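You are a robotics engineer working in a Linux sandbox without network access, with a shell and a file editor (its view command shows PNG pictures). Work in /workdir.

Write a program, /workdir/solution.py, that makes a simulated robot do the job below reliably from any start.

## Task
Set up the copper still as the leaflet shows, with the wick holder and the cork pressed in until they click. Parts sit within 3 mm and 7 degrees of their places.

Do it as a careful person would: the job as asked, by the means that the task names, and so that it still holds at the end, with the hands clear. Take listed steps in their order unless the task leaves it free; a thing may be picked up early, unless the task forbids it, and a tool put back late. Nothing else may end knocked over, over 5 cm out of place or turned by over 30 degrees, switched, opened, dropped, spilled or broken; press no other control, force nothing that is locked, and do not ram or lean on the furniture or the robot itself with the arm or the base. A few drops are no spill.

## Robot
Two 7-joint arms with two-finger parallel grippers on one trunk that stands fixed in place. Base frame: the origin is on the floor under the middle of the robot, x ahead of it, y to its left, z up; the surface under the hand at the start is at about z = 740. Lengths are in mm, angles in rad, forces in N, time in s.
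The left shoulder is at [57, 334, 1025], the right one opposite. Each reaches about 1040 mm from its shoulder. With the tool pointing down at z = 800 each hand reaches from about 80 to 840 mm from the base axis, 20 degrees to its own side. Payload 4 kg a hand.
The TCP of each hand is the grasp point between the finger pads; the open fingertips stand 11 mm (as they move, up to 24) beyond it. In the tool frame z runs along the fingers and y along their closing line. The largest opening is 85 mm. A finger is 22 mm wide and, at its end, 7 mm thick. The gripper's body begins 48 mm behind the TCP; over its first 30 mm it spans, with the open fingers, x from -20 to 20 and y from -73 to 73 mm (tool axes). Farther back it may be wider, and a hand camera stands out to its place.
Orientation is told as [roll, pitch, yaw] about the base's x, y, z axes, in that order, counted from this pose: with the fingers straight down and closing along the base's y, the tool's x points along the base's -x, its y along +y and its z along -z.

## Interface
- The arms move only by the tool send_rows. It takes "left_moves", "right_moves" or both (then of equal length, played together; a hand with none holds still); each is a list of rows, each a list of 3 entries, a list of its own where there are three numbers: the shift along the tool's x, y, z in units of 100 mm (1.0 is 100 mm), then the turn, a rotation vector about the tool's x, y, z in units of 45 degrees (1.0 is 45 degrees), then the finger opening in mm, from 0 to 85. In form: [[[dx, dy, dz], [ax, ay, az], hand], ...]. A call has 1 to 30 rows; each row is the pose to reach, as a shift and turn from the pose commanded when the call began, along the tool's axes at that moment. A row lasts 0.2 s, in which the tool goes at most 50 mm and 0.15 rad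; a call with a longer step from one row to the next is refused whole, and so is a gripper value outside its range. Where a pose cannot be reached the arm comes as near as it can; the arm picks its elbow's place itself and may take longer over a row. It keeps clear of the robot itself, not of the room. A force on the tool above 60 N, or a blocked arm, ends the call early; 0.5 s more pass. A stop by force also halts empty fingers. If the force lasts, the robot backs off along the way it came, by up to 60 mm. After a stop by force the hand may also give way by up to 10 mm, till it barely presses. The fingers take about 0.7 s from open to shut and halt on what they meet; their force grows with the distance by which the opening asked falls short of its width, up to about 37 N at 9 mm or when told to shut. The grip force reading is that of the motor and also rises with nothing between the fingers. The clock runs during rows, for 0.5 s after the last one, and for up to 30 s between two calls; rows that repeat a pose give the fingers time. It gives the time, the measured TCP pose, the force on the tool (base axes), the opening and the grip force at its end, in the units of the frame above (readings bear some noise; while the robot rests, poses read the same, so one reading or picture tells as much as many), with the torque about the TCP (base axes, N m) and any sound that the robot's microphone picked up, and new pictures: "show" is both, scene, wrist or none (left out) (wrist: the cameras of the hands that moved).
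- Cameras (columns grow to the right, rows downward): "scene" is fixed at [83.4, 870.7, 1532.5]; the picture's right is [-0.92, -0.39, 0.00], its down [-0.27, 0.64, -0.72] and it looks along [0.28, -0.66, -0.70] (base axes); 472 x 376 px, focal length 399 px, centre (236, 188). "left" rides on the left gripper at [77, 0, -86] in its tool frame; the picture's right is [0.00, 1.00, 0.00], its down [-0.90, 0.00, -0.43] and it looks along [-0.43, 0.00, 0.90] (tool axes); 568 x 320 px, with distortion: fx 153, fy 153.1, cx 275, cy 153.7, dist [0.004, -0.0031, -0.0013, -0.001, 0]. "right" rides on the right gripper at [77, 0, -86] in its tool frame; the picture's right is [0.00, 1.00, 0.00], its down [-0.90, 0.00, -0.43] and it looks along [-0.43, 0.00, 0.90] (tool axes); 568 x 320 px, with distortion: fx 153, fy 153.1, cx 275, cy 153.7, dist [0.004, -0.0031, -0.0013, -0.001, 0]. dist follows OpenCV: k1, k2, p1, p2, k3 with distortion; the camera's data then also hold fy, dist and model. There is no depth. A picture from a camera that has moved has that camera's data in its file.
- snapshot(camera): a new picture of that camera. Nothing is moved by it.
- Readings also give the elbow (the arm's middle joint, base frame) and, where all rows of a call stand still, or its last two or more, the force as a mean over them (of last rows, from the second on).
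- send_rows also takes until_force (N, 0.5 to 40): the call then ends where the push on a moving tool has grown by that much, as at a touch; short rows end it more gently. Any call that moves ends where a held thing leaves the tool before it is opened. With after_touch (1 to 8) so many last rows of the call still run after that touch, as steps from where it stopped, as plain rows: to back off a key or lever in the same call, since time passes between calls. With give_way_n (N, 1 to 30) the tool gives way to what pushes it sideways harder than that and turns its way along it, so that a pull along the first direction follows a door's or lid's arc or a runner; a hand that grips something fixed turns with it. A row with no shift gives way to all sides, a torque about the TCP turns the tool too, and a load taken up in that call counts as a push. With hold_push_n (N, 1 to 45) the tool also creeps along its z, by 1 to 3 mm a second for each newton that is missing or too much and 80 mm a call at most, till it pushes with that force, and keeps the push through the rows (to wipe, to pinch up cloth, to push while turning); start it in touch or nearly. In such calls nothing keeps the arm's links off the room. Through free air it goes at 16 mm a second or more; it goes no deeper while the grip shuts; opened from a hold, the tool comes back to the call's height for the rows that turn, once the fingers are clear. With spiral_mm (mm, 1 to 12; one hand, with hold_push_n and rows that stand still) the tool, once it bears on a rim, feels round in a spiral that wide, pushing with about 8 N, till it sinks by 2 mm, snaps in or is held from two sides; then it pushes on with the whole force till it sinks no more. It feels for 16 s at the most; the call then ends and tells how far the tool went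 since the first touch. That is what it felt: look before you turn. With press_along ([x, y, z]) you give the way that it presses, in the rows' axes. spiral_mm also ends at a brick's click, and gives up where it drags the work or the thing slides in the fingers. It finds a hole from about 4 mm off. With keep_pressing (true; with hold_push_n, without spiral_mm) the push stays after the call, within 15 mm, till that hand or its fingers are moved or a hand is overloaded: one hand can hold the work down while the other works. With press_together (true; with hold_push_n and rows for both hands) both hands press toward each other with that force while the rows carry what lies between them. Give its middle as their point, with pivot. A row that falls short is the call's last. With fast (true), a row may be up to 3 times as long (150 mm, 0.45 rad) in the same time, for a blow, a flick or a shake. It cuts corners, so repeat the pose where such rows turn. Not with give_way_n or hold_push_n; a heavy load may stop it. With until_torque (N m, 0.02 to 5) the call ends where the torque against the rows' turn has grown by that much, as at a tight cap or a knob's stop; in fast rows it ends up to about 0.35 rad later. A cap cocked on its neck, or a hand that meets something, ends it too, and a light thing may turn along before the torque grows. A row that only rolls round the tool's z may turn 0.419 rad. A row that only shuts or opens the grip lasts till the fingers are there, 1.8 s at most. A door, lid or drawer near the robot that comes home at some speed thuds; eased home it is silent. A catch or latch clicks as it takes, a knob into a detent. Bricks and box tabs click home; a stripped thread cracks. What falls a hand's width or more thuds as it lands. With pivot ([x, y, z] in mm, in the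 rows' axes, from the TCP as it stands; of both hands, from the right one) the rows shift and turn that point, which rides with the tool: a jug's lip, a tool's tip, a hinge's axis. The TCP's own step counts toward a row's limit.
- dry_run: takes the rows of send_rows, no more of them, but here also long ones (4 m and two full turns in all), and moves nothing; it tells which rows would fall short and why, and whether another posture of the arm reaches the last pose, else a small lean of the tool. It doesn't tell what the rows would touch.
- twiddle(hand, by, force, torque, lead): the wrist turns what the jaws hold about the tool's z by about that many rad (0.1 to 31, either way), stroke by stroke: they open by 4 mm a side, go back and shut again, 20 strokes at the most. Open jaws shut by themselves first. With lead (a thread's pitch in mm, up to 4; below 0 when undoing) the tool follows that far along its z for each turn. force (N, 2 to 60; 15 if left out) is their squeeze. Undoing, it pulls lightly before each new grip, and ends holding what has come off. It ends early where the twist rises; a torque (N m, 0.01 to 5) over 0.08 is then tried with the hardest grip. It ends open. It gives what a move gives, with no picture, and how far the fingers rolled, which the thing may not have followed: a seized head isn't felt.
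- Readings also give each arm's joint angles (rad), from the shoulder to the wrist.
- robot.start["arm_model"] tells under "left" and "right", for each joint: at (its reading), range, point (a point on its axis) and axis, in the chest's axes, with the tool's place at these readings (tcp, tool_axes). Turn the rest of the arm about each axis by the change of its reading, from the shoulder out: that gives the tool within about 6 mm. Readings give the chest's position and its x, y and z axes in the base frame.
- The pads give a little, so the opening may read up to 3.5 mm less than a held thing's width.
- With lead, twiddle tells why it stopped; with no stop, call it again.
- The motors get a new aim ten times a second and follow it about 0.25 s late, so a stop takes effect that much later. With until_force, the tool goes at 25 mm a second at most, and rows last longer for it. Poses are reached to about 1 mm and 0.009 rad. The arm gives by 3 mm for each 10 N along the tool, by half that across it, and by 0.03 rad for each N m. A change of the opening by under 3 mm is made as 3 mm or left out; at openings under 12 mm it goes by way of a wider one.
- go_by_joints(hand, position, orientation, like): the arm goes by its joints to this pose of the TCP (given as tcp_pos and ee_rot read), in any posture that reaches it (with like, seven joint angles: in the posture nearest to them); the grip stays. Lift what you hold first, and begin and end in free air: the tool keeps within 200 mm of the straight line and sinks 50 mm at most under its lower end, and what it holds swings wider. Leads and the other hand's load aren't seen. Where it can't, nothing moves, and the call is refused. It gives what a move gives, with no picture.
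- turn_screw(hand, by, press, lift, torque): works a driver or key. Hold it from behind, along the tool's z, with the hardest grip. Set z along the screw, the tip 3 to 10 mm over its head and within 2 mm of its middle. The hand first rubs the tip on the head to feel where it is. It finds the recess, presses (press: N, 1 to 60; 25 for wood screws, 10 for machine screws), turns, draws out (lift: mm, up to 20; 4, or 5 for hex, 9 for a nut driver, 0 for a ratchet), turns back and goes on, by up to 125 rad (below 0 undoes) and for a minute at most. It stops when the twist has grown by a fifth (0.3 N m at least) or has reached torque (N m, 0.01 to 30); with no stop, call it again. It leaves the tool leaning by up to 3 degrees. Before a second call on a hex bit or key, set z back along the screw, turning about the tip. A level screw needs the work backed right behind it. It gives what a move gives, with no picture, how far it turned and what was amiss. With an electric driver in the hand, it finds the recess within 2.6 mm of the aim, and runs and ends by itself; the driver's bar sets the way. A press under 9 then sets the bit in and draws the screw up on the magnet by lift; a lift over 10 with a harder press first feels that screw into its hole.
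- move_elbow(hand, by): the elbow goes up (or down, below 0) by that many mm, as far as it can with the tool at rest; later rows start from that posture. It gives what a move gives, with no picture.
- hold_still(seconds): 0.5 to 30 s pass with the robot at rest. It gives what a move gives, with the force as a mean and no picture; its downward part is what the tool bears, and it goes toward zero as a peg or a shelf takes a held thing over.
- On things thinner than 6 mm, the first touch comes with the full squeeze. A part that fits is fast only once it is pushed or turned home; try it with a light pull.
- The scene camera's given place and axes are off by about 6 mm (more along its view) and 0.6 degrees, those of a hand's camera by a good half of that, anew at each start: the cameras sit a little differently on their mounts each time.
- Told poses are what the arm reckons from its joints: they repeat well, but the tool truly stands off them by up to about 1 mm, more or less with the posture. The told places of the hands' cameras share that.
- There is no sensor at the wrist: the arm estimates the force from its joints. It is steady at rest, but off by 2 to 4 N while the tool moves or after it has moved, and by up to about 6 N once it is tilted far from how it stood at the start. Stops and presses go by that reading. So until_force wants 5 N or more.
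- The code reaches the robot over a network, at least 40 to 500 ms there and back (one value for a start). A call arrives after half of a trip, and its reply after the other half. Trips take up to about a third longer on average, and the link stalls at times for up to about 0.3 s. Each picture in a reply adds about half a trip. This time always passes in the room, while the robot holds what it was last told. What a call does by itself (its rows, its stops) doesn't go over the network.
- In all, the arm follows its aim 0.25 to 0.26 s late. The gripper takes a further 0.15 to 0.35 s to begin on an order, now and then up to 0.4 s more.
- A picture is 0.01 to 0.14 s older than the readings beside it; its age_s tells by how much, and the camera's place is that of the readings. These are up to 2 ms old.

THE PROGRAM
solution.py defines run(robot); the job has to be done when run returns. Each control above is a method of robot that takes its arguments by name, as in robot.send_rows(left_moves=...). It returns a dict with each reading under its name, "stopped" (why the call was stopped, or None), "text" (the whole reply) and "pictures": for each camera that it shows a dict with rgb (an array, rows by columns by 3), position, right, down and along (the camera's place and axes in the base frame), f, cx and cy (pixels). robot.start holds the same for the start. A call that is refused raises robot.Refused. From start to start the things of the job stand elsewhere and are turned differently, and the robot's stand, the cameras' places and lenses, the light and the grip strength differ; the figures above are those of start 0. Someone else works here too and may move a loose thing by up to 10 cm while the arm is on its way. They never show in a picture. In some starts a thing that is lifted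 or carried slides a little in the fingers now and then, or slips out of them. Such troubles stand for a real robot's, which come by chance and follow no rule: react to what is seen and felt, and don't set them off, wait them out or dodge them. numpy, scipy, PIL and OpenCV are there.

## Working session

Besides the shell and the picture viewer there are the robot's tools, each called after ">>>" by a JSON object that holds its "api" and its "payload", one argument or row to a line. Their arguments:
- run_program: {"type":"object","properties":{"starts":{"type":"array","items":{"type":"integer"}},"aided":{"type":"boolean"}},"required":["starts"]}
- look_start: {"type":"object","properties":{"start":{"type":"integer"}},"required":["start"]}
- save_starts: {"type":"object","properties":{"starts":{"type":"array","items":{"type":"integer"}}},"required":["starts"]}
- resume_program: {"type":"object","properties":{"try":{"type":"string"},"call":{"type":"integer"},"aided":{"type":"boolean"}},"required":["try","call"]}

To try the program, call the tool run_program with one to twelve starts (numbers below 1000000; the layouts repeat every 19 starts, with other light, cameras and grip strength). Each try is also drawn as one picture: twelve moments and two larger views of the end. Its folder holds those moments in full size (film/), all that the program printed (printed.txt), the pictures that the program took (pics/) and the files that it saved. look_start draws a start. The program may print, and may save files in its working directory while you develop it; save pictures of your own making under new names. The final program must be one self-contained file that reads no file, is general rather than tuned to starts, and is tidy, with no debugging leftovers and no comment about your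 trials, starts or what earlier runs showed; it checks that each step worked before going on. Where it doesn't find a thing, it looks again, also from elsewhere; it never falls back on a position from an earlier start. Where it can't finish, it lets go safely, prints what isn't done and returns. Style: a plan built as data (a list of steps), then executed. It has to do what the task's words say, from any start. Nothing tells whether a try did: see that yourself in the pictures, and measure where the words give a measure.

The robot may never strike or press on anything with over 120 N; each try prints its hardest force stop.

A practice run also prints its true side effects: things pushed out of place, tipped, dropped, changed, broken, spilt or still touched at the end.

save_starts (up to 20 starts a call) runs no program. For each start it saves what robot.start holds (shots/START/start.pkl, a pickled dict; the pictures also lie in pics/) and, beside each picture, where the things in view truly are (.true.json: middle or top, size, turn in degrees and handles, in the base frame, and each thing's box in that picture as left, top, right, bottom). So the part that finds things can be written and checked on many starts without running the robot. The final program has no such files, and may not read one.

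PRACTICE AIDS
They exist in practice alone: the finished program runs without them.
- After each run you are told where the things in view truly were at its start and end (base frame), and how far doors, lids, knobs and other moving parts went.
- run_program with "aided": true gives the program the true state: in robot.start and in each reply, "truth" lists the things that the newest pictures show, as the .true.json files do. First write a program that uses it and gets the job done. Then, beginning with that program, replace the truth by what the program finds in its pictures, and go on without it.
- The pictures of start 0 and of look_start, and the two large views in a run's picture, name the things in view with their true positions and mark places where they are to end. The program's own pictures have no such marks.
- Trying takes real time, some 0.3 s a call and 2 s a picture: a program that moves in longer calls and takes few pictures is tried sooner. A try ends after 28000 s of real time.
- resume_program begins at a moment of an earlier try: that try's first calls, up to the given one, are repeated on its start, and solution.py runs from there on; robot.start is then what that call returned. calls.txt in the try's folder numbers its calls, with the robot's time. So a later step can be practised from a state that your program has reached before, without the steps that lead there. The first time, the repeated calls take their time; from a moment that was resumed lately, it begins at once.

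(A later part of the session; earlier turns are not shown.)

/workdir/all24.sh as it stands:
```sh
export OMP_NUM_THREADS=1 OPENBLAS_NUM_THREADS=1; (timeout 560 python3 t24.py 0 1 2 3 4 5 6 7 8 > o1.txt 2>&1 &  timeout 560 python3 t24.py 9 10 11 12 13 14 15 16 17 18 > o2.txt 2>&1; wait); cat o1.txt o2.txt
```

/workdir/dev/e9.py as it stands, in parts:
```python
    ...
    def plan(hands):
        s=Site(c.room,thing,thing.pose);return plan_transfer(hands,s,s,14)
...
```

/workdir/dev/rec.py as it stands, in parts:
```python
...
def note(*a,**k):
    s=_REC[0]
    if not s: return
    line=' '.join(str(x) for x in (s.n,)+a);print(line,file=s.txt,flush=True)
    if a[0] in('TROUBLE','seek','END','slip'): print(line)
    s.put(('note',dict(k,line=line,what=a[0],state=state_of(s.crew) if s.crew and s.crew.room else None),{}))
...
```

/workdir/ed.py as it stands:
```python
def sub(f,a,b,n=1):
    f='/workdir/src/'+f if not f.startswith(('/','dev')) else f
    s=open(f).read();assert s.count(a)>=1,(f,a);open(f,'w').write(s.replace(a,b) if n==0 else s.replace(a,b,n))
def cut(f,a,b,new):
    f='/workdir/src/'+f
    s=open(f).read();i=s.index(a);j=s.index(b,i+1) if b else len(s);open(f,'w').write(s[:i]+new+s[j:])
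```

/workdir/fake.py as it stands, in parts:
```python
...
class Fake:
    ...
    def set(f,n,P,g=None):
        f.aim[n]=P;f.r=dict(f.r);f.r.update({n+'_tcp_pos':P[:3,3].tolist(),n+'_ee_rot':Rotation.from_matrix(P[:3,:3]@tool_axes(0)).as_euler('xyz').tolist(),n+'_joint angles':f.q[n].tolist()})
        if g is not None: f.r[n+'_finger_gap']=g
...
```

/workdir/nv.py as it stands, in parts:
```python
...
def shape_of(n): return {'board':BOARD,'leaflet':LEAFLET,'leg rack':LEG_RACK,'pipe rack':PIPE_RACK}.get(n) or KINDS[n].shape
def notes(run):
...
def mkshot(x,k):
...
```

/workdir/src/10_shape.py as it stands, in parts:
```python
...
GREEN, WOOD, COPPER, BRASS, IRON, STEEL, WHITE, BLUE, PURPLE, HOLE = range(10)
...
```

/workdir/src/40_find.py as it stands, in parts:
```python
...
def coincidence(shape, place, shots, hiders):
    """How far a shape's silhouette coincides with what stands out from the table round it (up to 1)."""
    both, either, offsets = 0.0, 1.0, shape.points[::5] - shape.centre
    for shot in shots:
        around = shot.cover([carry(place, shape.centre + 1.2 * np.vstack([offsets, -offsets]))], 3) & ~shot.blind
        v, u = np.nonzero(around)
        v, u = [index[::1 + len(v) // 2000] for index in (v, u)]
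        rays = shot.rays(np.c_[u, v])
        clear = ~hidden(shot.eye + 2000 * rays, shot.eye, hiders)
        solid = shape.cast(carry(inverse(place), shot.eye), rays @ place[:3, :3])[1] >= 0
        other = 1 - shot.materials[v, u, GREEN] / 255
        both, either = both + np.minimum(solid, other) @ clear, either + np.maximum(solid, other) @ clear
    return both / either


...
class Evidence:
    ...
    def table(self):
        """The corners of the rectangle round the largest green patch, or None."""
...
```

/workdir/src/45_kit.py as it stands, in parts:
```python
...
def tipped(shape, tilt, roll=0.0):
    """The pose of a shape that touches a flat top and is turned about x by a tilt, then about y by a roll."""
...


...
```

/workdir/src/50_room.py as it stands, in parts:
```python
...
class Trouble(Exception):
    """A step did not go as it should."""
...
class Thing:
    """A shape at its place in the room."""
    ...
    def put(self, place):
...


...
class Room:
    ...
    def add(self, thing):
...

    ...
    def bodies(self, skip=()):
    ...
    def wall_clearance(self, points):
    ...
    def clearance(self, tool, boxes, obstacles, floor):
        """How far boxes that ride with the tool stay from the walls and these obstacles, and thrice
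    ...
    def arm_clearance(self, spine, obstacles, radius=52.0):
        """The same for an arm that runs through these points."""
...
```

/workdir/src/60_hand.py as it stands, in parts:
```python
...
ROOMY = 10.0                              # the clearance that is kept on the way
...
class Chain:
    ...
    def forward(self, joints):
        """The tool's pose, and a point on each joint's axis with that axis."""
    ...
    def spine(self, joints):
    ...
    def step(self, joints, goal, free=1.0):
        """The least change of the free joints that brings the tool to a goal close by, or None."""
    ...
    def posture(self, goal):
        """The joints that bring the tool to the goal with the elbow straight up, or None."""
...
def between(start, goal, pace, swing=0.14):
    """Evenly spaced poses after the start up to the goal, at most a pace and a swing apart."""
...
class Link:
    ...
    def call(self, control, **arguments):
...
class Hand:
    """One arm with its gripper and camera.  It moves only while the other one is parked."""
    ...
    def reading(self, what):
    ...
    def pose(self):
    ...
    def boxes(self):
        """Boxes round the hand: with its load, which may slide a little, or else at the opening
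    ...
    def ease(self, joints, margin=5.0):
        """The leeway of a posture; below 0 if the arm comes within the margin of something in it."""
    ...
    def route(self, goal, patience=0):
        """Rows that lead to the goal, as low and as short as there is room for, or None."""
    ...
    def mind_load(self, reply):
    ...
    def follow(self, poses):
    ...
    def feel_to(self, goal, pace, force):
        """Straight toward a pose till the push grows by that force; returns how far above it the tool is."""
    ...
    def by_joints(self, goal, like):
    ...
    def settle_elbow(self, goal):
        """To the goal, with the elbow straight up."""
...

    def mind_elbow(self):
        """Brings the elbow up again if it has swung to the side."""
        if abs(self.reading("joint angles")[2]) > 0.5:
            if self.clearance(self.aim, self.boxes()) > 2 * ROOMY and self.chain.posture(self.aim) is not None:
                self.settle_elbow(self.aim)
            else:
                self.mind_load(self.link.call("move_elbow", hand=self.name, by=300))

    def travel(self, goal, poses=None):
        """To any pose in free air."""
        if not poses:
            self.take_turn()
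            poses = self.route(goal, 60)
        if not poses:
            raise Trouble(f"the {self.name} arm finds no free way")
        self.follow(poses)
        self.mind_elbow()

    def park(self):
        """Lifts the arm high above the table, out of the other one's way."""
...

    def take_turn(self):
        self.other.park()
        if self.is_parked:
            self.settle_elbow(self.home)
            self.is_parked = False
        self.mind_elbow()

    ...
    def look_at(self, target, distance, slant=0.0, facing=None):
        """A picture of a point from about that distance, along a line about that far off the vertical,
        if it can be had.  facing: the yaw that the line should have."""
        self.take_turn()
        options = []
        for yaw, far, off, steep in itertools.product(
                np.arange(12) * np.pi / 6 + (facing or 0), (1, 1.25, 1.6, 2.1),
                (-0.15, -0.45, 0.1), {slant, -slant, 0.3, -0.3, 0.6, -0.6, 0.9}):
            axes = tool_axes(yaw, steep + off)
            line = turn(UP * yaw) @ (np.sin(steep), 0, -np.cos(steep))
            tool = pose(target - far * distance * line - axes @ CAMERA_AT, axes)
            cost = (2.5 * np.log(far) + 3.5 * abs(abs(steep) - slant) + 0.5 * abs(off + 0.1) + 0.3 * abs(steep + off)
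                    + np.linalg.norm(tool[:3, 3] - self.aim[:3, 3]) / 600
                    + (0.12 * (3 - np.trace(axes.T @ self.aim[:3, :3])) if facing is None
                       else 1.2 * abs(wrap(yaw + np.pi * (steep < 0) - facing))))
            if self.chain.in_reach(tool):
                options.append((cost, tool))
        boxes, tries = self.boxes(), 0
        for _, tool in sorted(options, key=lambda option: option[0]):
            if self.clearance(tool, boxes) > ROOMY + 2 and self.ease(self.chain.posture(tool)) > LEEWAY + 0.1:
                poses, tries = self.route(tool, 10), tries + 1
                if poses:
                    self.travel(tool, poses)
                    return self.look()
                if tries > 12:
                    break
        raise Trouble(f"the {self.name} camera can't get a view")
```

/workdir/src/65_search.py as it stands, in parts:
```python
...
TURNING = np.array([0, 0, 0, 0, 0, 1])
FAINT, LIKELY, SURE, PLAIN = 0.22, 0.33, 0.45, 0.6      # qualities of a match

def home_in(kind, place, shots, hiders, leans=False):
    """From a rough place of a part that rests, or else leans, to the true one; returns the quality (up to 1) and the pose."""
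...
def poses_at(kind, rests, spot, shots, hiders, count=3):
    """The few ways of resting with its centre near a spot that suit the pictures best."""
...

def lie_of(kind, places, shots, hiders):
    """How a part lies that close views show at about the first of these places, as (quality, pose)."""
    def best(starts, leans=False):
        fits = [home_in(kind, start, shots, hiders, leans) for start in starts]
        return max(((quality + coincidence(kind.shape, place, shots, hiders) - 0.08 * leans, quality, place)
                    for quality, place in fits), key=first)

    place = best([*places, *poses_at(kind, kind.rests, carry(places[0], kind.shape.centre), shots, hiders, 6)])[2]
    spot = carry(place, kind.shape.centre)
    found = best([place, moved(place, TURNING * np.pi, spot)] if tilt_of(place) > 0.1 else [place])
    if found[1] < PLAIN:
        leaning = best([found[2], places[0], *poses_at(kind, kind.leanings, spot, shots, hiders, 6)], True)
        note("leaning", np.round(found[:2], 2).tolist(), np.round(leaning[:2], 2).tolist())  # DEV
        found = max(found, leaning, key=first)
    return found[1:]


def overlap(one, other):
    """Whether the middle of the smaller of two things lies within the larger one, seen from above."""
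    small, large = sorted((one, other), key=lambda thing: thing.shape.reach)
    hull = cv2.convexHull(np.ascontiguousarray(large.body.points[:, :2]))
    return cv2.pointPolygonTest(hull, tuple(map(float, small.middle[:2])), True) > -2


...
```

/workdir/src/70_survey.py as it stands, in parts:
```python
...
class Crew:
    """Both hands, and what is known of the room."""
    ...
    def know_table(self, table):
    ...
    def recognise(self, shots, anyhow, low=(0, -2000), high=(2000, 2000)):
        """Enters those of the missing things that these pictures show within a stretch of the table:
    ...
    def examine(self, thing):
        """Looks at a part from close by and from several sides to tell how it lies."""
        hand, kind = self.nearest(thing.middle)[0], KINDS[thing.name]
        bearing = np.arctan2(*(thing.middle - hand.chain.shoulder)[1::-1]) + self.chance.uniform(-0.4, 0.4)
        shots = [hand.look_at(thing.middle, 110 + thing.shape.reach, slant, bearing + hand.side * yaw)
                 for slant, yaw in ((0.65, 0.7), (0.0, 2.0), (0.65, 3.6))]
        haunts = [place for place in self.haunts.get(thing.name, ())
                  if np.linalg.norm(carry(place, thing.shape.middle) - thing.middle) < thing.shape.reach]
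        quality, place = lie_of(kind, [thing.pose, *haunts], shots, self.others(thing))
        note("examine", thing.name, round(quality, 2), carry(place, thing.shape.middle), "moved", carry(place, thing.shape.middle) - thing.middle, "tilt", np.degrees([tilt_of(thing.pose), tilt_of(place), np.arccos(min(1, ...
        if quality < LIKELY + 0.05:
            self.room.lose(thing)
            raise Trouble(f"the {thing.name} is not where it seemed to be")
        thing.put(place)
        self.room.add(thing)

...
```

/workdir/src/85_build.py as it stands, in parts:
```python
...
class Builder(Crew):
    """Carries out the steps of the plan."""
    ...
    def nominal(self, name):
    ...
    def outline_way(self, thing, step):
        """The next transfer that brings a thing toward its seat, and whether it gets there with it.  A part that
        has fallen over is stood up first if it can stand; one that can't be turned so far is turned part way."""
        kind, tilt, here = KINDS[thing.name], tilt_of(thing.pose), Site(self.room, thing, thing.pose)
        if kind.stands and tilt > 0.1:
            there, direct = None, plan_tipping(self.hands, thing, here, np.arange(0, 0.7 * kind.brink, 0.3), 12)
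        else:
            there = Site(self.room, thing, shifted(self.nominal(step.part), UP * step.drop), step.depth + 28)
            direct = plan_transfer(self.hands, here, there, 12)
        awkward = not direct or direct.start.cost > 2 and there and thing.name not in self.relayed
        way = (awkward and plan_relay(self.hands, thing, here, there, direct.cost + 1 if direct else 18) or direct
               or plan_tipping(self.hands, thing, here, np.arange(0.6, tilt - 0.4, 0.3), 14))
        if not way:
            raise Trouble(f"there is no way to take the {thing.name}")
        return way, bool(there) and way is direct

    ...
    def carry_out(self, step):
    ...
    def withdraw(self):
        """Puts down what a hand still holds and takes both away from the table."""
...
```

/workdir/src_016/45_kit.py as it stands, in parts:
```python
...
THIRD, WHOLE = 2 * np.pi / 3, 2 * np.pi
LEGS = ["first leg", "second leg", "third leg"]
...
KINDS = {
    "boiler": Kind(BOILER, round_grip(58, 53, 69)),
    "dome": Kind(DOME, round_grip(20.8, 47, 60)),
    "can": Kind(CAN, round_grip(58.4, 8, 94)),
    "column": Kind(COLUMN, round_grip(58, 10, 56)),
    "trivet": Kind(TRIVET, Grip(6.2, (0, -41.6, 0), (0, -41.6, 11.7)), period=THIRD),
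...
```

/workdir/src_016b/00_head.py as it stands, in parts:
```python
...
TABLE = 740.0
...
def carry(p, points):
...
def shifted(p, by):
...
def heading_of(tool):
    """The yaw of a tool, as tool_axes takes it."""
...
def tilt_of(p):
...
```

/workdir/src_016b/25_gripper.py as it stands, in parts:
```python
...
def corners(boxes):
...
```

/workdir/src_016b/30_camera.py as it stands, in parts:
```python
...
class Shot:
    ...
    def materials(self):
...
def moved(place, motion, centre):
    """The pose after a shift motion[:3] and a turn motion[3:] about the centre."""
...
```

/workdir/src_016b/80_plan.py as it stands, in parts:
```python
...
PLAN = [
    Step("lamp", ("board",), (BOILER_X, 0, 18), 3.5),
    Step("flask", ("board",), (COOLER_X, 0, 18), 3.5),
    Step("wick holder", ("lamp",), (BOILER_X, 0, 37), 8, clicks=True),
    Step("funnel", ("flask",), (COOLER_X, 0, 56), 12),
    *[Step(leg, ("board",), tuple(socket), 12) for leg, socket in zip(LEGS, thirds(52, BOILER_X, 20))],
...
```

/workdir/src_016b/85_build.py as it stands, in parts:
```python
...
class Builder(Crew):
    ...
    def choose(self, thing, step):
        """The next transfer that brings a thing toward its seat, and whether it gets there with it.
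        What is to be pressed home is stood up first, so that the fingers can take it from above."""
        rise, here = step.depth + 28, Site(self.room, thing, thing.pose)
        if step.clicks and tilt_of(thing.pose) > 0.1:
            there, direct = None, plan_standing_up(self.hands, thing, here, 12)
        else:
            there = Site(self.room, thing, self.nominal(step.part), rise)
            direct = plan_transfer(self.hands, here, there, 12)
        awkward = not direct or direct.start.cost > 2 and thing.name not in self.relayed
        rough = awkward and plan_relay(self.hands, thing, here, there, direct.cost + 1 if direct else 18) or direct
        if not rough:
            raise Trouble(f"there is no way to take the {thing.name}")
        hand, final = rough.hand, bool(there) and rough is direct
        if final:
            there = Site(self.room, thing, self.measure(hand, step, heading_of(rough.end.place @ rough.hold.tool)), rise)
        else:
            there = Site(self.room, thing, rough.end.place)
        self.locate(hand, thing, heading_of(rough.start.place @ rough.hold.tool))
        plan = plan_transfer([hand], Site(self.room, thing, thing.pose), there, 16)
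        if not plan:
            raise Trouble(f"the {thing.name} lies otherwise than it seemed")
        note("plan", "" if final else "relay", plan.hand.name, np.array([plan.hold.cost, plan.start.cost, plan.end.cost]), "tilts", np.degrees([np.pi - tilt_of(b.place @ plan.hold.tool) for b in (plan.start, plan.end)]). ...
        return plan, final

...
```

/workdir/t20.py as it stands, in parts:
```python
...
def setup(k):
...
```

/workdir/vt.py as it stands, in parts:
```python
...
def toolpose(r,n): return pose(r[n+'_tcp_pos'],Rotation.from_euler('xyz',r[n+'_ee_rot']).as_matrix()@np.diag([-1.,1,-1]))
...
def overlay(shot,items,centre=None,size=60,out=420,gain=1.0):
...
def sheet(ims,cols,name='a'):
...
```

View /workdir/v/a.png

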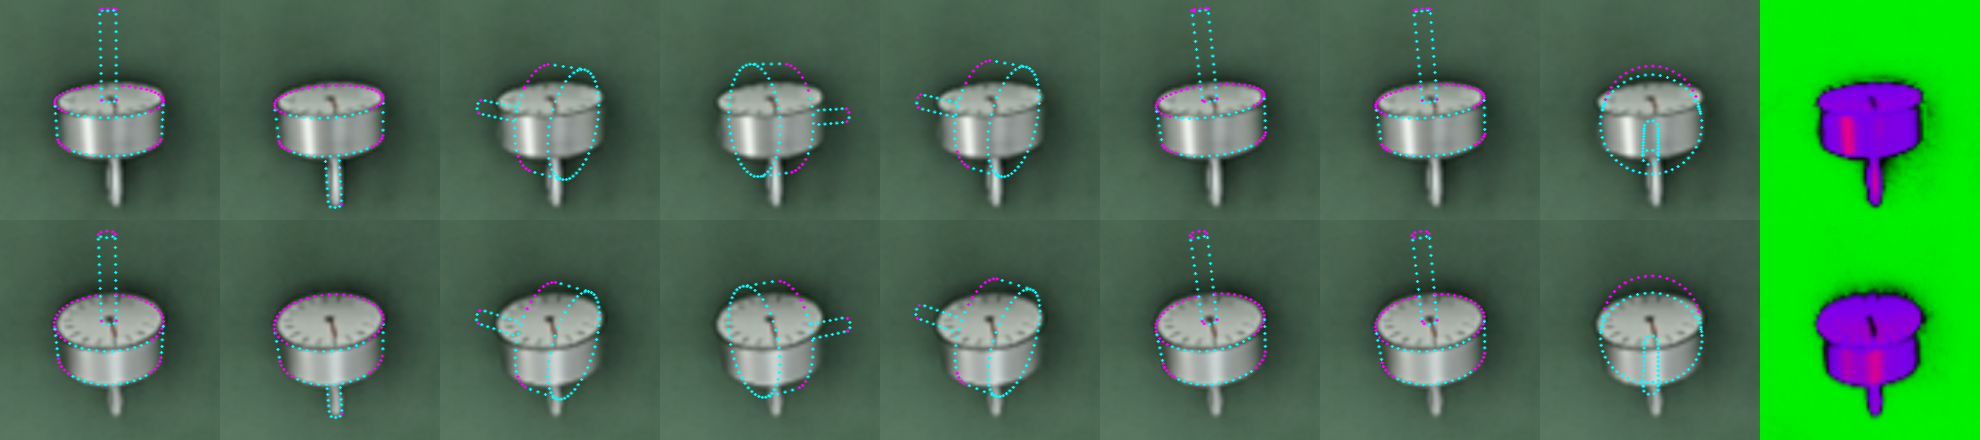

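```bash
cd /workdir && export OMP_NUM_THREADS=1 OPENBLAS_NUM_THREADS=1; cat > ed1.py <<'EOF'
from ed import *
cut('65_search.py','def lie_of(','def overlap(','''def lie_of(kind, places, shots, hiders):
    """How a part lies that close views show at about the first of these places, as (quality, pose)."""
    def ranked(starts, leans=False):
        fits = [home_in(kind, start, shots, hiders, leans) for start in starts]
        return sorted(((quality + coincidence(kind.shape, place, shots, hiders) / 2 - 0.07 * leans, quality, place)
                       for quality, place in fits), key=first, reverse=True)

    spot = carry(places[0], kind.shape.centre)
    found = ranked([*places, *(place for rest in kind.rests for place in poses_at(kind, [rest], spot, shots, hiders, 2))])
    found = ranked([moved(place, TURNING * yaw, carry(place, kind.shape.centre))
                    for _, _, place in found[:4] for yaw in (0, np.pi)])[0]
    if found[1] < PLAIN:
        spot = carry(found[2], kind.shape.centre)
        leaning = ranked([found[2], places[0], *poses_at(kind, kind.leanings, spot, shots, hiders, 6)], True)[0]
        note("leaning", np.round(found[:2], 2).tolist(), np.round(leaning[:2], 2).tolist())  # DEV
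        found = max(found, leaning, key=first)
    return found[1:]


''')
sub('40_find.py','''        other = 1 - shot.materials[v, u, GREEN] / 255
        both, either = both + np.minimum(solid, other) @ clear, either + np.maximum(solid, other) @ clear
''','''        other = shot.materials[v, u, GREEN] < 60
        both, either = both + (solid & other & clear).sum(), either + ((solid | other) & clear).sum()
''')
EOF
python3 ed1.py; python3 t70.py 014_start5,016_start100,016_start105,016_start98 'therm|coil|cork|wick'; grep -n 'TROUBLE\|seek' runs/016_start{95,108,110}/notes.txt | cut -c1-170
```

```text
014_start5 131 wick holder 0.64+0.88 flip 0.47+0.79 tilt 89 a 2 [-0.4  0.7  3. ] 6s
014_start5 372 coil 0.55+0.80 flip 0.29+0.68 tilt 90 a 1 [-0.6 -0.1  0.3] 5s
014_start5 550 thermometer 0.61+0.80 flip 0.54+0.65 tilt 90 a 0 [-0.3 -0.6  0.2] 2s
016_start100 131 wick holder 0.68+0.84 flip 0.47+0.78 tilt 90 a 1 [ 0.1 -0.2  0. ] 3s
016_start100 159 wick holder 0.63+0.87 flip 0.41+0.76 tilt 90 a 1 [-0.  -0.2  0. ] 3s
016_start100 442 coil 0.56+0.82 flip 0.34+0.69 tilt 90 a 3 [-0.9  2.2 -3.6] 6s
016_start100 620 thermometer 0.67+0.89 flip 0.58+0.73 tilt 90 a 179 [-20.6  -7.5   0. ] 2s
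016_start105 128 wick holder 0.48+0.69 flip 0.35+0.61 tilt 90 a 1 [-0.4 -0.5  0. ] 7s
016_start105 148 wick holder 0.56+0.82 flip 0.47+0.76 tilt 90 a 1 [-0.  -1.1  0. ] 6s
016_start105 153 wick holder 0.59+0.84 flip 0.48+0.78 tilt 90 a 3 [-0.1 -0.1  0. ] 6s
016_start105 194 wick holder 0.61+0.87 flip 0.47+0.81 tilt 126 a 4 [0.5 0.3 0. ] 2s
016_start105 215 wick holder 0.58+0.83 flip 0.47+0.77 tilt 90 a 3 [0.2 0.2 0. ] 6s
016_start105 492 coil 0.58+0.85 flip 0.33+0.72 tilt 90 a 0 [-0.1  0.4  0. ] 6s
016_start105 514 coil 0.49+0.82 flip 0.39+0.74 tilt 90 a 1 [-0.8  0.4  0. ] 6s
016_start98 135 wick holder 0.66+0.83 flip 0.56+0.74 tilt 90 a 0 [0.2 0.1 0. ] 2s
016_start98 157 wick holder 0.62+0.90 flip 0.51+0.81 tilt 90 a 3 [0.3 0.1 0. ] 3s
016_start98 423 coil 0.44+0.73 flip 0.26+0.59 tilt 90 a 3 [0.2 2.7 0. ] 6s
runs/016_start95/notes.txt:102:250 TROUBLE the second leg slipped out of the fingers
runs/016_start95/notes.txt:103:251 TROUBLE the right arm was stopped: stopped in row 3 (right hand): the held thing left the tool; the commanded pose is now the measured 
runs/016_start95/notes.txt:104:352 TROUBLE not found second leg
runs/016_start95/notes.txt:105:442 TROUBLE not found second leg
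runs/016_start108/notes.txt:72:216 TROUBLE the wick holder does not click
runs/016_start108/notes.txt:74:222 TROUBLE the wick holder got out of place
runs/016_start108/notes.txt:75:231 seek wick holder 0.66 [790.4 185.5 749.0] 90.0
runs/016_start108/notes.txt:109:291 TROUBLE the funnel has been moved
runs/016_start108/notes.txt:110:300 seek funnel 0.75 [ 697.3 -365.6  743.7] 62.0
runs/016_start108/notes.txt:128:321 TROUBLE the funnel does not go in
runs/016_start108/notes.txt:129:323 TROUBLE put back 
runs/016_start108/notes.txt:150:351 TROUBLE the funnel does not go in
runs/016_start108/notes.txt:151:353 TROUBLE put back 
runs/016_start108/notes.txt:229:486 TROUBLE the tripod slipped out of the fingers
runs/016_start108/notes.txt:230:585 TROUBLE not found tripod
runs/016_start108/notes.txt:231:673 TROUBLE not found tripod
runs/016_start110/notes.txt:211:441 TROUBLE the coil does not go in
runs/016_start110/notes.txt:212:443 TROUBLE put back 
runs/016_start110/notes.txt:234:473 TROUBLE the coil does not go in
runs/016_start110/notes.txt:235:475 TROUBLE put back 
runs/016_start110/notes.txt:245:495 TROUBLE the coil got out of place
runs/016_start110/notes.txt:246:507 seek coil 0.58 [399.6 489.5 760.5] 90.0
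runs/016_start110/notes.txt:263:531 TROUBLE the coil does not go in
runs/016_start110/notes.txt:264:533 TROUBLE put back 
runs/016_start110/notes.txt:340:658 TROUBLE the dome slipped out of the fingers
runs/016_start110/notes.txt:341:668 seek dome 0.43 [ 747.3 -128.6  740.0] 0.0
runs/016_start110/notes.txt:348:679 TROUBLE the fingers met something on their way to the dome
runs/016_start110/notes.txt:349:688 seek dome 0.51 [ 748.1 -108.6  783.8] 126.0
runs/016_start110/notes.txt:350:688 TROUBLE there is no way to take the dome
runs/016_start110/notes.txt:351:688 TROUBLE there is no way to take the dome
runs/016_start110/notes.txt:352:688 TROUBLE there is no way to take the dome
runs/016_start110/notes.txt:353:688 TROUBLE there is no way to take the dome
runs/016_start110/notes.txt:354:688 TROUBLE there is no way to take the dome
runs/016_start110/notes.txt:355:688 TROUBLE there is no way to take the dome
runs/016_start110/notes.txt:356:688 TROUBLE there is no way to take the dome
runs/016_start110/notes.txt:357:688 TROUBLE there is no way to take the dome
runs/016_start110/notes.txt:358:688 TROUBLE there is no way to take the dome
runs/016_start110/notes.txt:359:688 TROUBLE there is no way to take the dome
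```

```bash
cd /workdir && export OMP_NUM_THREADS=1 OPENBLAS_NUM_THREADS=1; cat > t72.py <<'EOF'
# replay recognise(anyhow) on the 4 pictures after a slip-out
from nv import *
from fake import Fake
ims=[]
G=Crew.examine.__globals__
G['note']=lambda *a,**k:print('   ',*a)
for run in sys.argv[1].split(','):
  N,log=notes(run);n=0;st=None;S=None;haunts={}
  for name,k,r in log:
    if name=='note':
        if k['what']=='hover': haunts.setdefault(k['show'][0][0],[k['show'][0][1]])
        m=re.search('the (.*) (slipped out|was dropped)',k['line'])
        if m: part=m.group(1);st=k;S=[];at=toolpose(last,arm)[:3,3];print(run,k['line'])
        continue
    if 'left_moves' in k or 'right_moves' in k: arm='left' if 'left_moves' in k else 'right';last=r
    if name=='snapshot' and S is not None:
        a,p=next(iter(r['pictures'].items()));S.append(mkshot((a,p,r),st))
        if len(S)==4:
            c=Crew(Fake(0));c.know_table(st['state']['table']);room=c.room;c.haunts=haunts
            for x,p in st['state']['things'].items():
                if x!=part: room.add(Thing(x,shape_of(x),p))
            room.missing={part:at};c.unracked=set(haunts)
            for h in c.hands:
                it=iter(S*9);h.look_at=lambda *a,it=it:next(it)
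            t=time.time();c.recognise(S,True,at[:2]-220,at[:2]+220);print('  %.0fs'%(time.time()-t))
            th=room.things.get(part)
            if th: ims+=[overlay(s,[(th.shape,th.pose)],None,np.clip(4*th.shape.reach*153/np.linalg.norm(s.eye-th.middle),50,330),240) for s in S]
            S=None
sheet(ims[:32],8)
EOF
python3 t72.py 016_start95,016_start108,016_start110,016_start100,016_start105,015_start1035
```

```text
016_start95 250 TROUBLE the second leg slipped out of the fingers
    seek second leg 0.56 [272.99 203.14 786.  ] 0.0
    leaning [0.87, 0.55] [0.79, 0.55]
    examine second leg 0.55 [273.01 203.14 786.  ] moved [0.02 0.01 0.  ] tilt [0. 0. 0.]
  6s
016_start108 486 TROUBLE the tripod slipped out of the fingers
    seek tripod 0.49 [ 546.25 -226.04  772.74] 86.0
    leaning [0.88, 0.48] [0.82, 0.48]
    examine tripod 0.48 [ 546.04 -225.92  772.74] moved [-0.21  0.12  0.  ] tilt [86. 86.  0.]
  17s
016_start110 658 TROUBLE the dome slipped out of the fingers
    seek dome 0.56 [ 746.59 -132.12  766.17] 126.0
    leaning [1.03, 0.57] [1.0, 0.61]
    examine dome 0.57 [ 748.26 -131.02  766.17] moved [1.67 1.1  0.  ] tilt [126. 126.   7.]
  11s
016_start100 138 TROUBLE the wick holder slipped out of the fingers
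    seek wick holder 0.66 [453.97 -77.35 748.97] 90.0
    examine wick holder 0.66 [453.98 -76.69 748.97] moved [0.01 0.66 0.  ] tilt [90. 90.  0.]
  7s
016_start105 180 TROUBLE the wick holder slipped out of the fingers
    seek wick holder 0.62 [565.38 194.62 750.49] 126.0
    examine wick holder 0.64 [565.99 194.27 750.49] moved [ 0.62 -0.35  0.  ] tilt [126. 126.   0.]
  8s
015_start1035 333 TROUBLE the boiler slipped out of the fingers
    seek boiler 0.71 [621.9 255.3 774.5] 0.0
    examine boiler 0.72 [621.66 255.15 774.5 ] moved [-0.24 -0.15  0.  ] tilt [0. 0. 0.]
  11s
015_start1035 520 TROUBLE the column slipped out of the fingers
    seek column 0.22 [393.75 174.23 794.99] 90.0
    leaning [0.31, 0.26] [0.34, 0.38]
    examine column 0.38 [361.67 195.25 803.35] moved [-32.08  21.01   8.36] tilt [ 90.  60. 129.]
  8s
```

View /workdir/v/a.png

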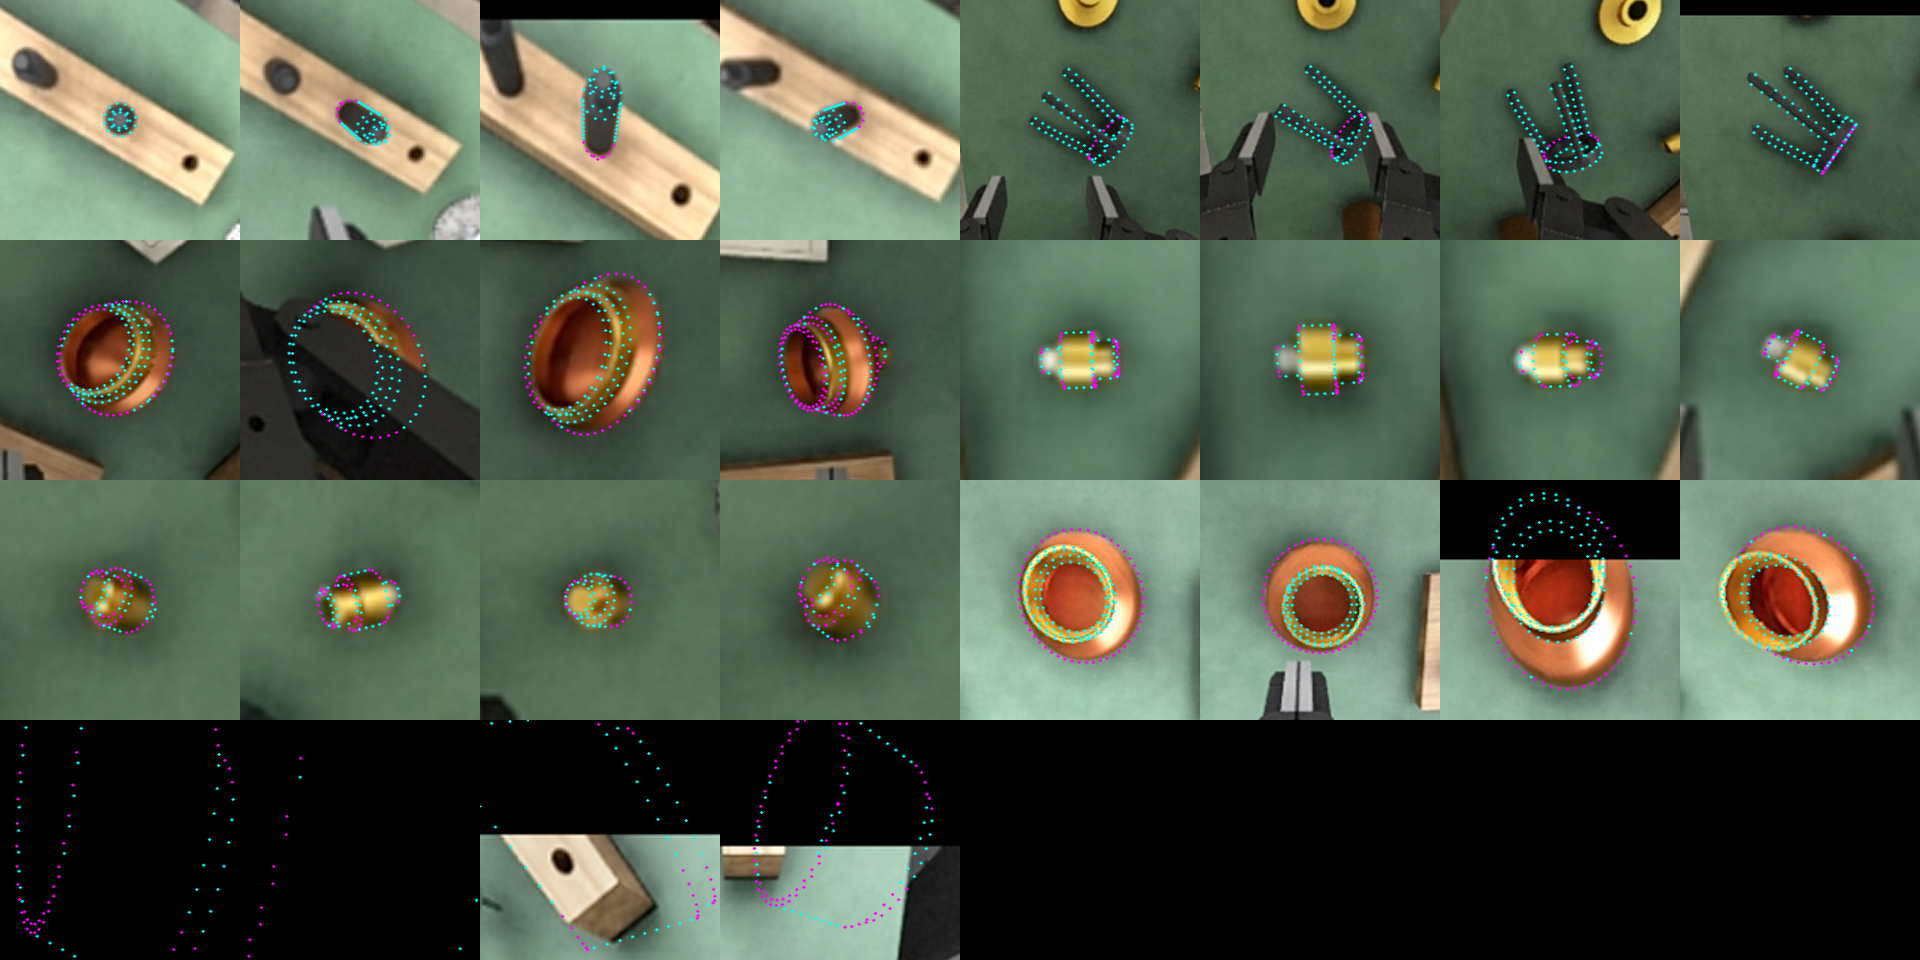

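```bash
cd /workdir && export OMP_NUM_THREADS=1 OPENBLAS_NUM_THREADS=1; cat > ed1.py <<'EOF'
from ed import *
cut('65_search.py','def lie_of(','def overlap(','''def lie_of(kind, places, shots, hiders):
    """How a part lies that close views show at about the first of these places, as (quality, pose)."""
    def ranked(starts, leans=False):
        fits = [home_in(kind, start, shots, hiders, leans) for start in starts]
        return sorted((((2 * quality + coincidence(kind.shape, place, shots, hiders)) / 3 - 0.045 * leans, place)
                       for quality, place in fits), key=first, reverse=True)

    spot = carry(places[0], kind.shape.centre)
    found = ranked([*places, *(place for rest in kind.rests for place in poses_at(kind, [rest], spot, shots, hiders, 2))])
    found = ranked([moved(place, TURNING * yaw, carry(place, kind.shape.centre))
                    for _, place in found[:4] for yaw in (0, np.pi)])[0]
    if found[0] < PLAIN:
        spot = carry(found[1], kind.shape.centre)
        leaning = ranked([found[1], places[0], *poses_at(kind, kind.leanings, spot, shots, hiders, 6)], True)[0]
        note("leaning", round(found[0], 2), round(leaning[0], 2))  # DEV
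        found = max(found, leaning, key=first)
    return found


''')
sub('65_search.py','0.45, 0.6 ','0.45, 0.68 ')
sub('70_survey.py','if quality < LIKELY + 0.05:','if quality < SURE - 0.03:')
EOF
python3 ed1.py; cat > t24.py <<'EOF'
# dry run of motion on the fake robot (no vision)
from t20 import *
import vt,fake,t20
G=Builder.carry_out.__globals__
G['fit']=lambda shape,place,*a,**k:(place,.7);G['fit_widely']=lambda shape,place,*a,**k:(place,.7);G['home_in']=lambda kind,place,*a,**k:(.7,place);G['slip_of']=lambda *a:None;G['gone_from']=lambda *a:False
G['Shot']=lambda pic,tool,gap,mount,h:type('S',(),{'tool':tool})
def settle(kind,P):
    sh=kind.shape;c=carry(P,sh.centre)
    if any(abs(r[2,:3]-P[2,:3]).max()<.02 for r in kind.rests) or not kind.period and any(abs(tilt_of(r)-tilt_of(P))<.02 for r in kind.rests): return P
    if kind.period: 
        if tilt_of(P)<kind.brink: r=kind.rests[0]
        else: r=min(kind.rests[1:],key=lambda r:abs(tilt_of(r)-tilt_of(P)))
    else:
        t=tilt_of(P);h=lambda t:carry(tipped(sh,t),sh.centre)[2];d=.02 if h(t+.02)<h(t) else -.02
        while h(t+d)<h(t): t+=d
        r=min(kind.rests,key=lambda r:abs(tilt_of(r)-t))
    Q=pose(yaw=np.arctan2(P[1,2],P[0,2])-np.arctan2(r[1,2],r[0,2]))@r
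    return shifted(Q,np.r_[(c-carry(Q,sh.centre))[:2],TABLE])
G['lie_of']=lambda kind,places,*a:(.7,settle(kind,places[0]))
def nt(*a,**k):
    if a[0]=='STEP': nt.s=a[1]
    if a[0]=='plan': nt.log.append(f"{a[1]}[{a[3].sum():.1f} {a[5][0]:.0f}/{a[5][1]:.0f} w{a[7]:.0f}]")
    if a[0]=='plan' and nt.loud and (a[1] and nt.s!='wick holder' or nt.s=='coil' or a[3].sum()>6): print('  ',nt.s,nt.log[-1])
    if a[0]=='TROUBLE':
        import traceback;e=a[1];nt.n+=1;nt.log.append(str(e))
        if nt.loud: print('  ',nt.s,*a[1:],[(x.name,x.lineno) for x in traceback.extract_tb(e.__traceback__)][2:] if isinstance(e,Exception) else '')
    if nt.n>2: raise KeyError
nt.loud=True;nt.log=[]
G['note']=nt
G['said']=lambda r:''
def prep(k):
    f,c=setup(k);c.__class__=Builder;c.plan=None;c.relayed=set();nt.n=0
    f.r['left_force']=f.r['right_force']=[0,0,0];f.r['stopped']=None;f.r['left_torque']=f.r['right_torque']=[0,0,0]
    for h in c.hands: h.settle_elbow(h.home)
    def pick(thing,plan): f.width=plan.hold.width;Builder.pick(c,thing,plan)
    def lower(hand,tool,depth,enough,beyond=5): hand.feel_to(tool,5,9);c.link.clicks+=k%2;return 0
    def press(hand,thing): Builder.press(c,hand,thing);c.link.clicks+=1
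    c.pick=pick;c.lower=lower;c.press=press
    return f,c
if __name__=='__main__':
  for k in map(int,sys.argv[1:]):
    f,c=prep(k);t=time.time()
    try:
        for st in PLAN: c.carry_out(st)
        c.withdraw()
    except (Trouble,KeyError) as e: print('  ',st.part,'FAILED',[h.aim[:3,3].round() for h in c.hands])
    print(k,f.n,'calls',round(f.t),'sim s',round(time.time()-t),'cpu','elbow',getattr(f,'elb',0),flush=True)
EOF
sed -i 's/timeout 560/timeout 1500/g' all24.sh; bash all24.sh
```

```text
   coil [2.2 33/57 w18]
0 559 calls 852 sim s 58 cpu elbow 6
   coil relay90[1.9 18/10 w42]
   coil [2.3 33/57 w18]
1 548 calls 833 sim s 64 cpu elbow 2
   coil [2.5 19/72 w18]
2 550 calls 817 sim s 49 cpu elbow 1
   wick holder relay0[7.7 47/43 w18]
   coil [3.2 19/72 w18]
3 525 calls 790 sim s 49 cpu elbow 3
   wick holder relay0[6.6 33/57 w18]
   coil relay90[5.7 28/32 w18]
   coil [2.3 33/57 w18]
4 565 calls 871 sim s 49 cpu elbow 5
   wick holder relay0[9.4 33/57 w18]
   coil relay90[1.1 9/6 w42]
   coil [2.5 18/72 w18]
5 532 calls 832 sim s 54 cpu elbow 6
   coil relay90[1.2 25/25 w42]
   coil [2.5 33/57 w18]
6 558 calls 805 sim s 54 cpu elbow 1
   coil [2.3 33/57 w18]
7 517 calls 779 sim s 46 cpu elbow 7
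   wick holder relay0[10.2 47/43 w18]
   coil [2.3 33/57 w18]
8 552 calls 856 sim s 41 cpu elbow 3
   coil [2.4 18/72 w18]
9 477 calls 714 sim s 42 cpu elbow 2
   coil relay90[1.1 10/10 w42]
   coil [2.5 18/72 w18]
10 582 calls 893 sim s 55 cpu elbow 6
   coil [2.7 21/72 w18]
   cork relay0[4.7 47/43 w19]
11 528 calls 787 sim s 51 cpu elbow 5
   coil [2.4 33/57 w18]
12 528 calls 764 sim s 50 cpu elbow 8
   funnel the right arm finds no free way [('pick', 35), ('pick', 140), ('travel', 342)]
   funnel the right arm finds no free way [('pick', 35), ('pick', 140), ('travel', 342)]
   funnel the right arm finds no free way [('pick', 35), ('pick', 140), ('travel', 342)]
   funnel FAILED [array([ 650.,  477., 1444.]), array([ 621., -328.,  828.])]
13 159 calls 292 sim s 35 cpu elbow 5
   coil [2.2 33/57 w18]
14 509 calls 746 sim s 42 cpu elbow 4
   coil relay90[2.0 21/13 w42]
   coil [2.5 19/72 w18]
   thermometer [6.4 19/86 w29]
15 535 calls 836 sim s 49 cpu elbow 5
   coil relay90[2.8 11/11 w18]
   coil [2.4 18/72 w18]
16 548 calls 811 sim s 43 cpu elbow 2
   coil [5.3 24/72 w18]
17 498 calls 730 sim s 40 cpu elbow 2
   coil relay90[2.6 12/16 w42]
   coil [2.3 33/57 w18]
18 580 calls 867 sim s 51 cpu elbow 10
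```

```bash
cd /workdir && export OMP_NUM_THREADS=1 OPENBLAS_NUM_THREADS=1; python3 - <<'EOF'
from ed import *
sub('85_build.py','direct.start.cost > 2 and there and thing','direct.start.cost > 2 and thing')
EOF
cat > t73.py <<'EOF'
from t24 import *
f,c=prep(13)
tr=Hand.travel
def travel(h,goal,poses=None):
    try: tr(h,goal,poses)
    except Trouble:
        b=h.boxes();print('from',h.aim[:3,3],np.degrees([heading_of(h.aim),np.pi-tilt_of(h.aim)]),h.reading('joint angles'),h.clearance(h.aim,b),h.ease(h.reading('joint angles')))
        q=h.chain.posture(goal);print('to',goal[:3,3],np.degrees([heading_of(goal),np.pi-tilt_of(goal)]),q,h.clearance(goal,b),h.ease(q),h.gap,h.opening,c.room.floor,c.room.table)
        print({n:t.middle.round() for n,t in c.room.things.items() if np.linalg.norm(t.middle-goal[:3,3])<200})
        for P in between(h.aim,goal,10): print(P[:3,3],h.clearance(P,b),c.room.wall_clearance(carry(P,corners(b).reshape(-1,3))))
        raise KeyError
Hand.travel=travel
try:
    for st in PLAN: c.carry_out(st)
except KeyError: print(nt.log[-1])
EOF
python3 t73.py
```

```text
from [ 620.57 -328.01  827.65] [-130.     22.92] [ 0.06  1.04 -0.2   0.97  0.42  1.48  0.56] 30.0 0.5599455048376429
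to [ 644.41 -299.6   816.21] [-130.     14.32] [-0.06  0.79  0.    1.5  -0.3   0.73  1.14] 14.663963 0.628173318573961 33.0 49 755.0 [[ 402.  716.]
 [ 402. -466.]
 [1098. -466.]
 [1098.  716.]]
{'pipe rack': array([ 769., -183.,  767.]), 'pipe': array([ 772., -149.,  790.]), 'funnel': array([ 647., -297.,  757.]), 'tripod': array([ 512., -192.,  786.]), 'coil': array([ 703., -137.,  760.]), 'can': array([ 614., -435.,  787.])}
[ 625.34 -322.33  825.36] 21.43502 79.46500481307692
[ 630.11 -316.64  823.07] 22.010887 75.91859362709505
[ 634.87 -310.96  820.79] 23.486595 62.40188136980987
[ 639.64 -305.28  818.5 ] 20.498192 49.45526145066515
[ 644.41 -299.6   816.21] 14.663963 37.39309953559035
[1.6 14/14 w34]
```

```bash
cd /workdir && export OMP_NUM_THREADS=1 OPENBLAS_NUM_THREADS=1; python3 - <<'EOF'
s=open('t73.py').read()
s=s.replace("        for P in between(h.aim,goal,10): print(P[:3,3],h.clearance(P,b),c.room.wall_clearance(carry(P,corners(b).reshape(-1,3))))","""        print(c.room.arm_clearance(h.chain.spine(q),[]));q=h.reading('joint angles')
        for P in between(h.aim,goal,10): q=h.chain.step(q,P);print(P[:3,3],q,c.room.arm_clearance(h.chain.spine(q),[]),h.chain.spine(q)[:,1])
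        h.settle_elbow(h.aim);print(h.route(goal,60) is not None);h.park();h.take_turn();print(h.route(goal,60) is not None)""")
open('t73.py','w').write(s)
EOF
python3 t73.py
```

```text
from [ 620.57 -328.01  827.65] [-130.     22.92] [ 0.06  1.04 -0.2   0.97  0.42  1.48  0.56] 30.0 0.5599455048376429
to [ 644.41 -299.6   816.21] [-130.     14.32] [-0.06  0.79  0.    1.5  -0.3   0.73  1.14] 14.663963 0.628173318573961 33.0 49 755.0 [[ 402.  716.]
 [ 402. -466.]
 [1098. -466.]
 [1098.  716.]]
{'pipe rack': array([ 769., -183.,  767.]), 'pipe': array([ 772., -149.,  790.]), 'funnel': array([ 647., -297.,  757.]), 'tripod': array([ 512., -192.,  786.]), 'coil': array([ 703., -137.,  760.]), 'can': array([ 614., -435.,  787.])}
27.602466157524702
[ 625.34 -322.33  825.36] [ 0.    0.97 -0.25  1.09  0.39  1.33  0.57] 30.0 [-335.36 -334.54 -259.21 -293.24]
[ 630.11 -316.64  823.07] [-0.07  0.92 -0.29  1.2   0.35  1.18  0.59] 28.67749882796329 [-335.35 -357.32 -283.68 -301.39]
[ 634.87 -310.96  820.79] [-0.14  0.88 -0.34  1.3   0.32  1.02  0.62] 4.857018902114021 [-335.3  -381.14 -308.72 -309.8 ]
[ 639.64 -305.28  818.5 ] [-0.23  0.85 -0.4   1.4   0.28  0.87  0.67] -20.5964912234528 [-335.21 -406.6  -333.8  -318.23]
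[ 644.41 -299.6   816.21] [-0.32  0.85 -0.47  1.48  0.23  0.72  0.73] -48.76653024243029 [-335.07 -434.77 -358.4  -326.44]
True
True
[1.6 14/14 w34]
```

```bash
cd /workdir && export OMP_NUM_THREADS=1 OPENBLAS_NUM_THREADS=1; cat > ed1.py <<'EOF'
from ed import *
cut('60_hand.py','    def mind_elbow(','    def take_turn(','''    def mind_elbow(self, twist=0.5):
        """Brings the elbow up again if it has swung to the side by a twist of the upper arm."""
        if abs(self.reading("joint angles")[2]) > twist:
            if self.clearance(self.aim, self.boxes()) > 2 * ROOMY and self.chain.posture(self.aim) is not None:
                self.settle_elbow(self.aim)
            else:
                self.mind_load(self.link.call("move_elbow", hand=self.name, by=300))

    def go_home(self):
        if np.linalg.norm((self.home - self.aim)[:3, 3]) > 1:
            self.mind_elbow()
            self.follow(self.route(self.home, 100) or between(self.aim, self.home, 20))

    def travel(self, goal):
        """To any pose in free air; where there is no way from here, by way of the home pose."""
        for prepare in (self.take_turn, partial(self.mind_elbow, 0.05), self.go_home, partial(self.mind_elbow, 0.05)):
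            prepare()
            poses = self.route(goal, 60)
            if poses:
                self.follow(poses)
                return self.mind_elbow()
        raise Trouble(f"the {self.name} arm finds no free way")

    def park(self):
        """Lifts the arm high above the table, out of the other one's way."""
        if not self.is_parked:
            self.go_home()
            self.by_joints(self.chain.forward(self.aloft)[0], self.aloft)
            self.is_parked = True

''')
sub('60_hand.py','''                    self.travel(tool, poses)
''','''                    self.follow(poses)
                    self.mind_elbow()
''')
EOF
python3 ed1.py; cat > t74.py <<'EOF'
# fallen parts on the fake robot: python3 t74.py seed regex
from t24 import *
import re
seed=int(sys.argv[1]);rng=np.random.default_rng(seed);nt.loud=False
for i,st in enumerate(PLAN):
  if not re.search(sys.argv[2],st.part) or st.part in LEGS[1:]: continue
  kind=KINDS[st.part]
  for rest in kind.rests[1:]:
    k=int(rng.integers(19));f,c=prep(k);R=c.room
    for s in PLAN[:i]: R.things[s.part].put(c.nominal(s.part));c.fitted.append(s.part);c.unracked.add(s.part)
    th=R.things[st.part];c.unracked.add(st.part);tree=cKDTree(np.vstack([b.points[:,:2] for b in R.bodies([th])]));o=th.middle.copy()
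    while 1:
        P=pose(yaw=rng.uniform(0,WHOLE))@rest;P=shifted(P,np.r_[o[:2]+rng.normal(0,50,2)-carry(P,th.shape.centre)[:2],TABLE]);th.put(P)
        d=tree.query(th.body.points[:,:2])[0].min()
        if d>3 and R.wall_clearance(th.body.points)>0 and th.middle[0]>R.table[:,0].min()+15: break
    nt.log=[];t=time.time();ok='ok'
    try: c.carry_out(st)
    except (Trouble,KeyError) as e: ok='FAILED'
    print(st.part,round(np.degrees(np.arctan2(rest[2,1],rest[2,2]))),'L%d gap %.0f wall %.0f'%(k,d,R.wall_clearance(carry(P,th.shape.points))),ok,'%.0fs'%(time.time()-t),*dict.fromkeys(nt.log),flush=True)
EOF
(timeout 1500 python3 t74.py 1 'lamp|flask|wick|funnel|leg|triv|trip|boil' > o1.txt 2>&1 & timeout 1500 python3 t74.py 2 'can|sieve|coil|colu|lid|bask|dome|pipe|cork|therm' > o2.txt 2>&1; wait); cat o1.txt o2.txt
```

```text
Still running in the background as job /tmp/bash_jobs.1000/454eddf9c55e (pid 8932).
```

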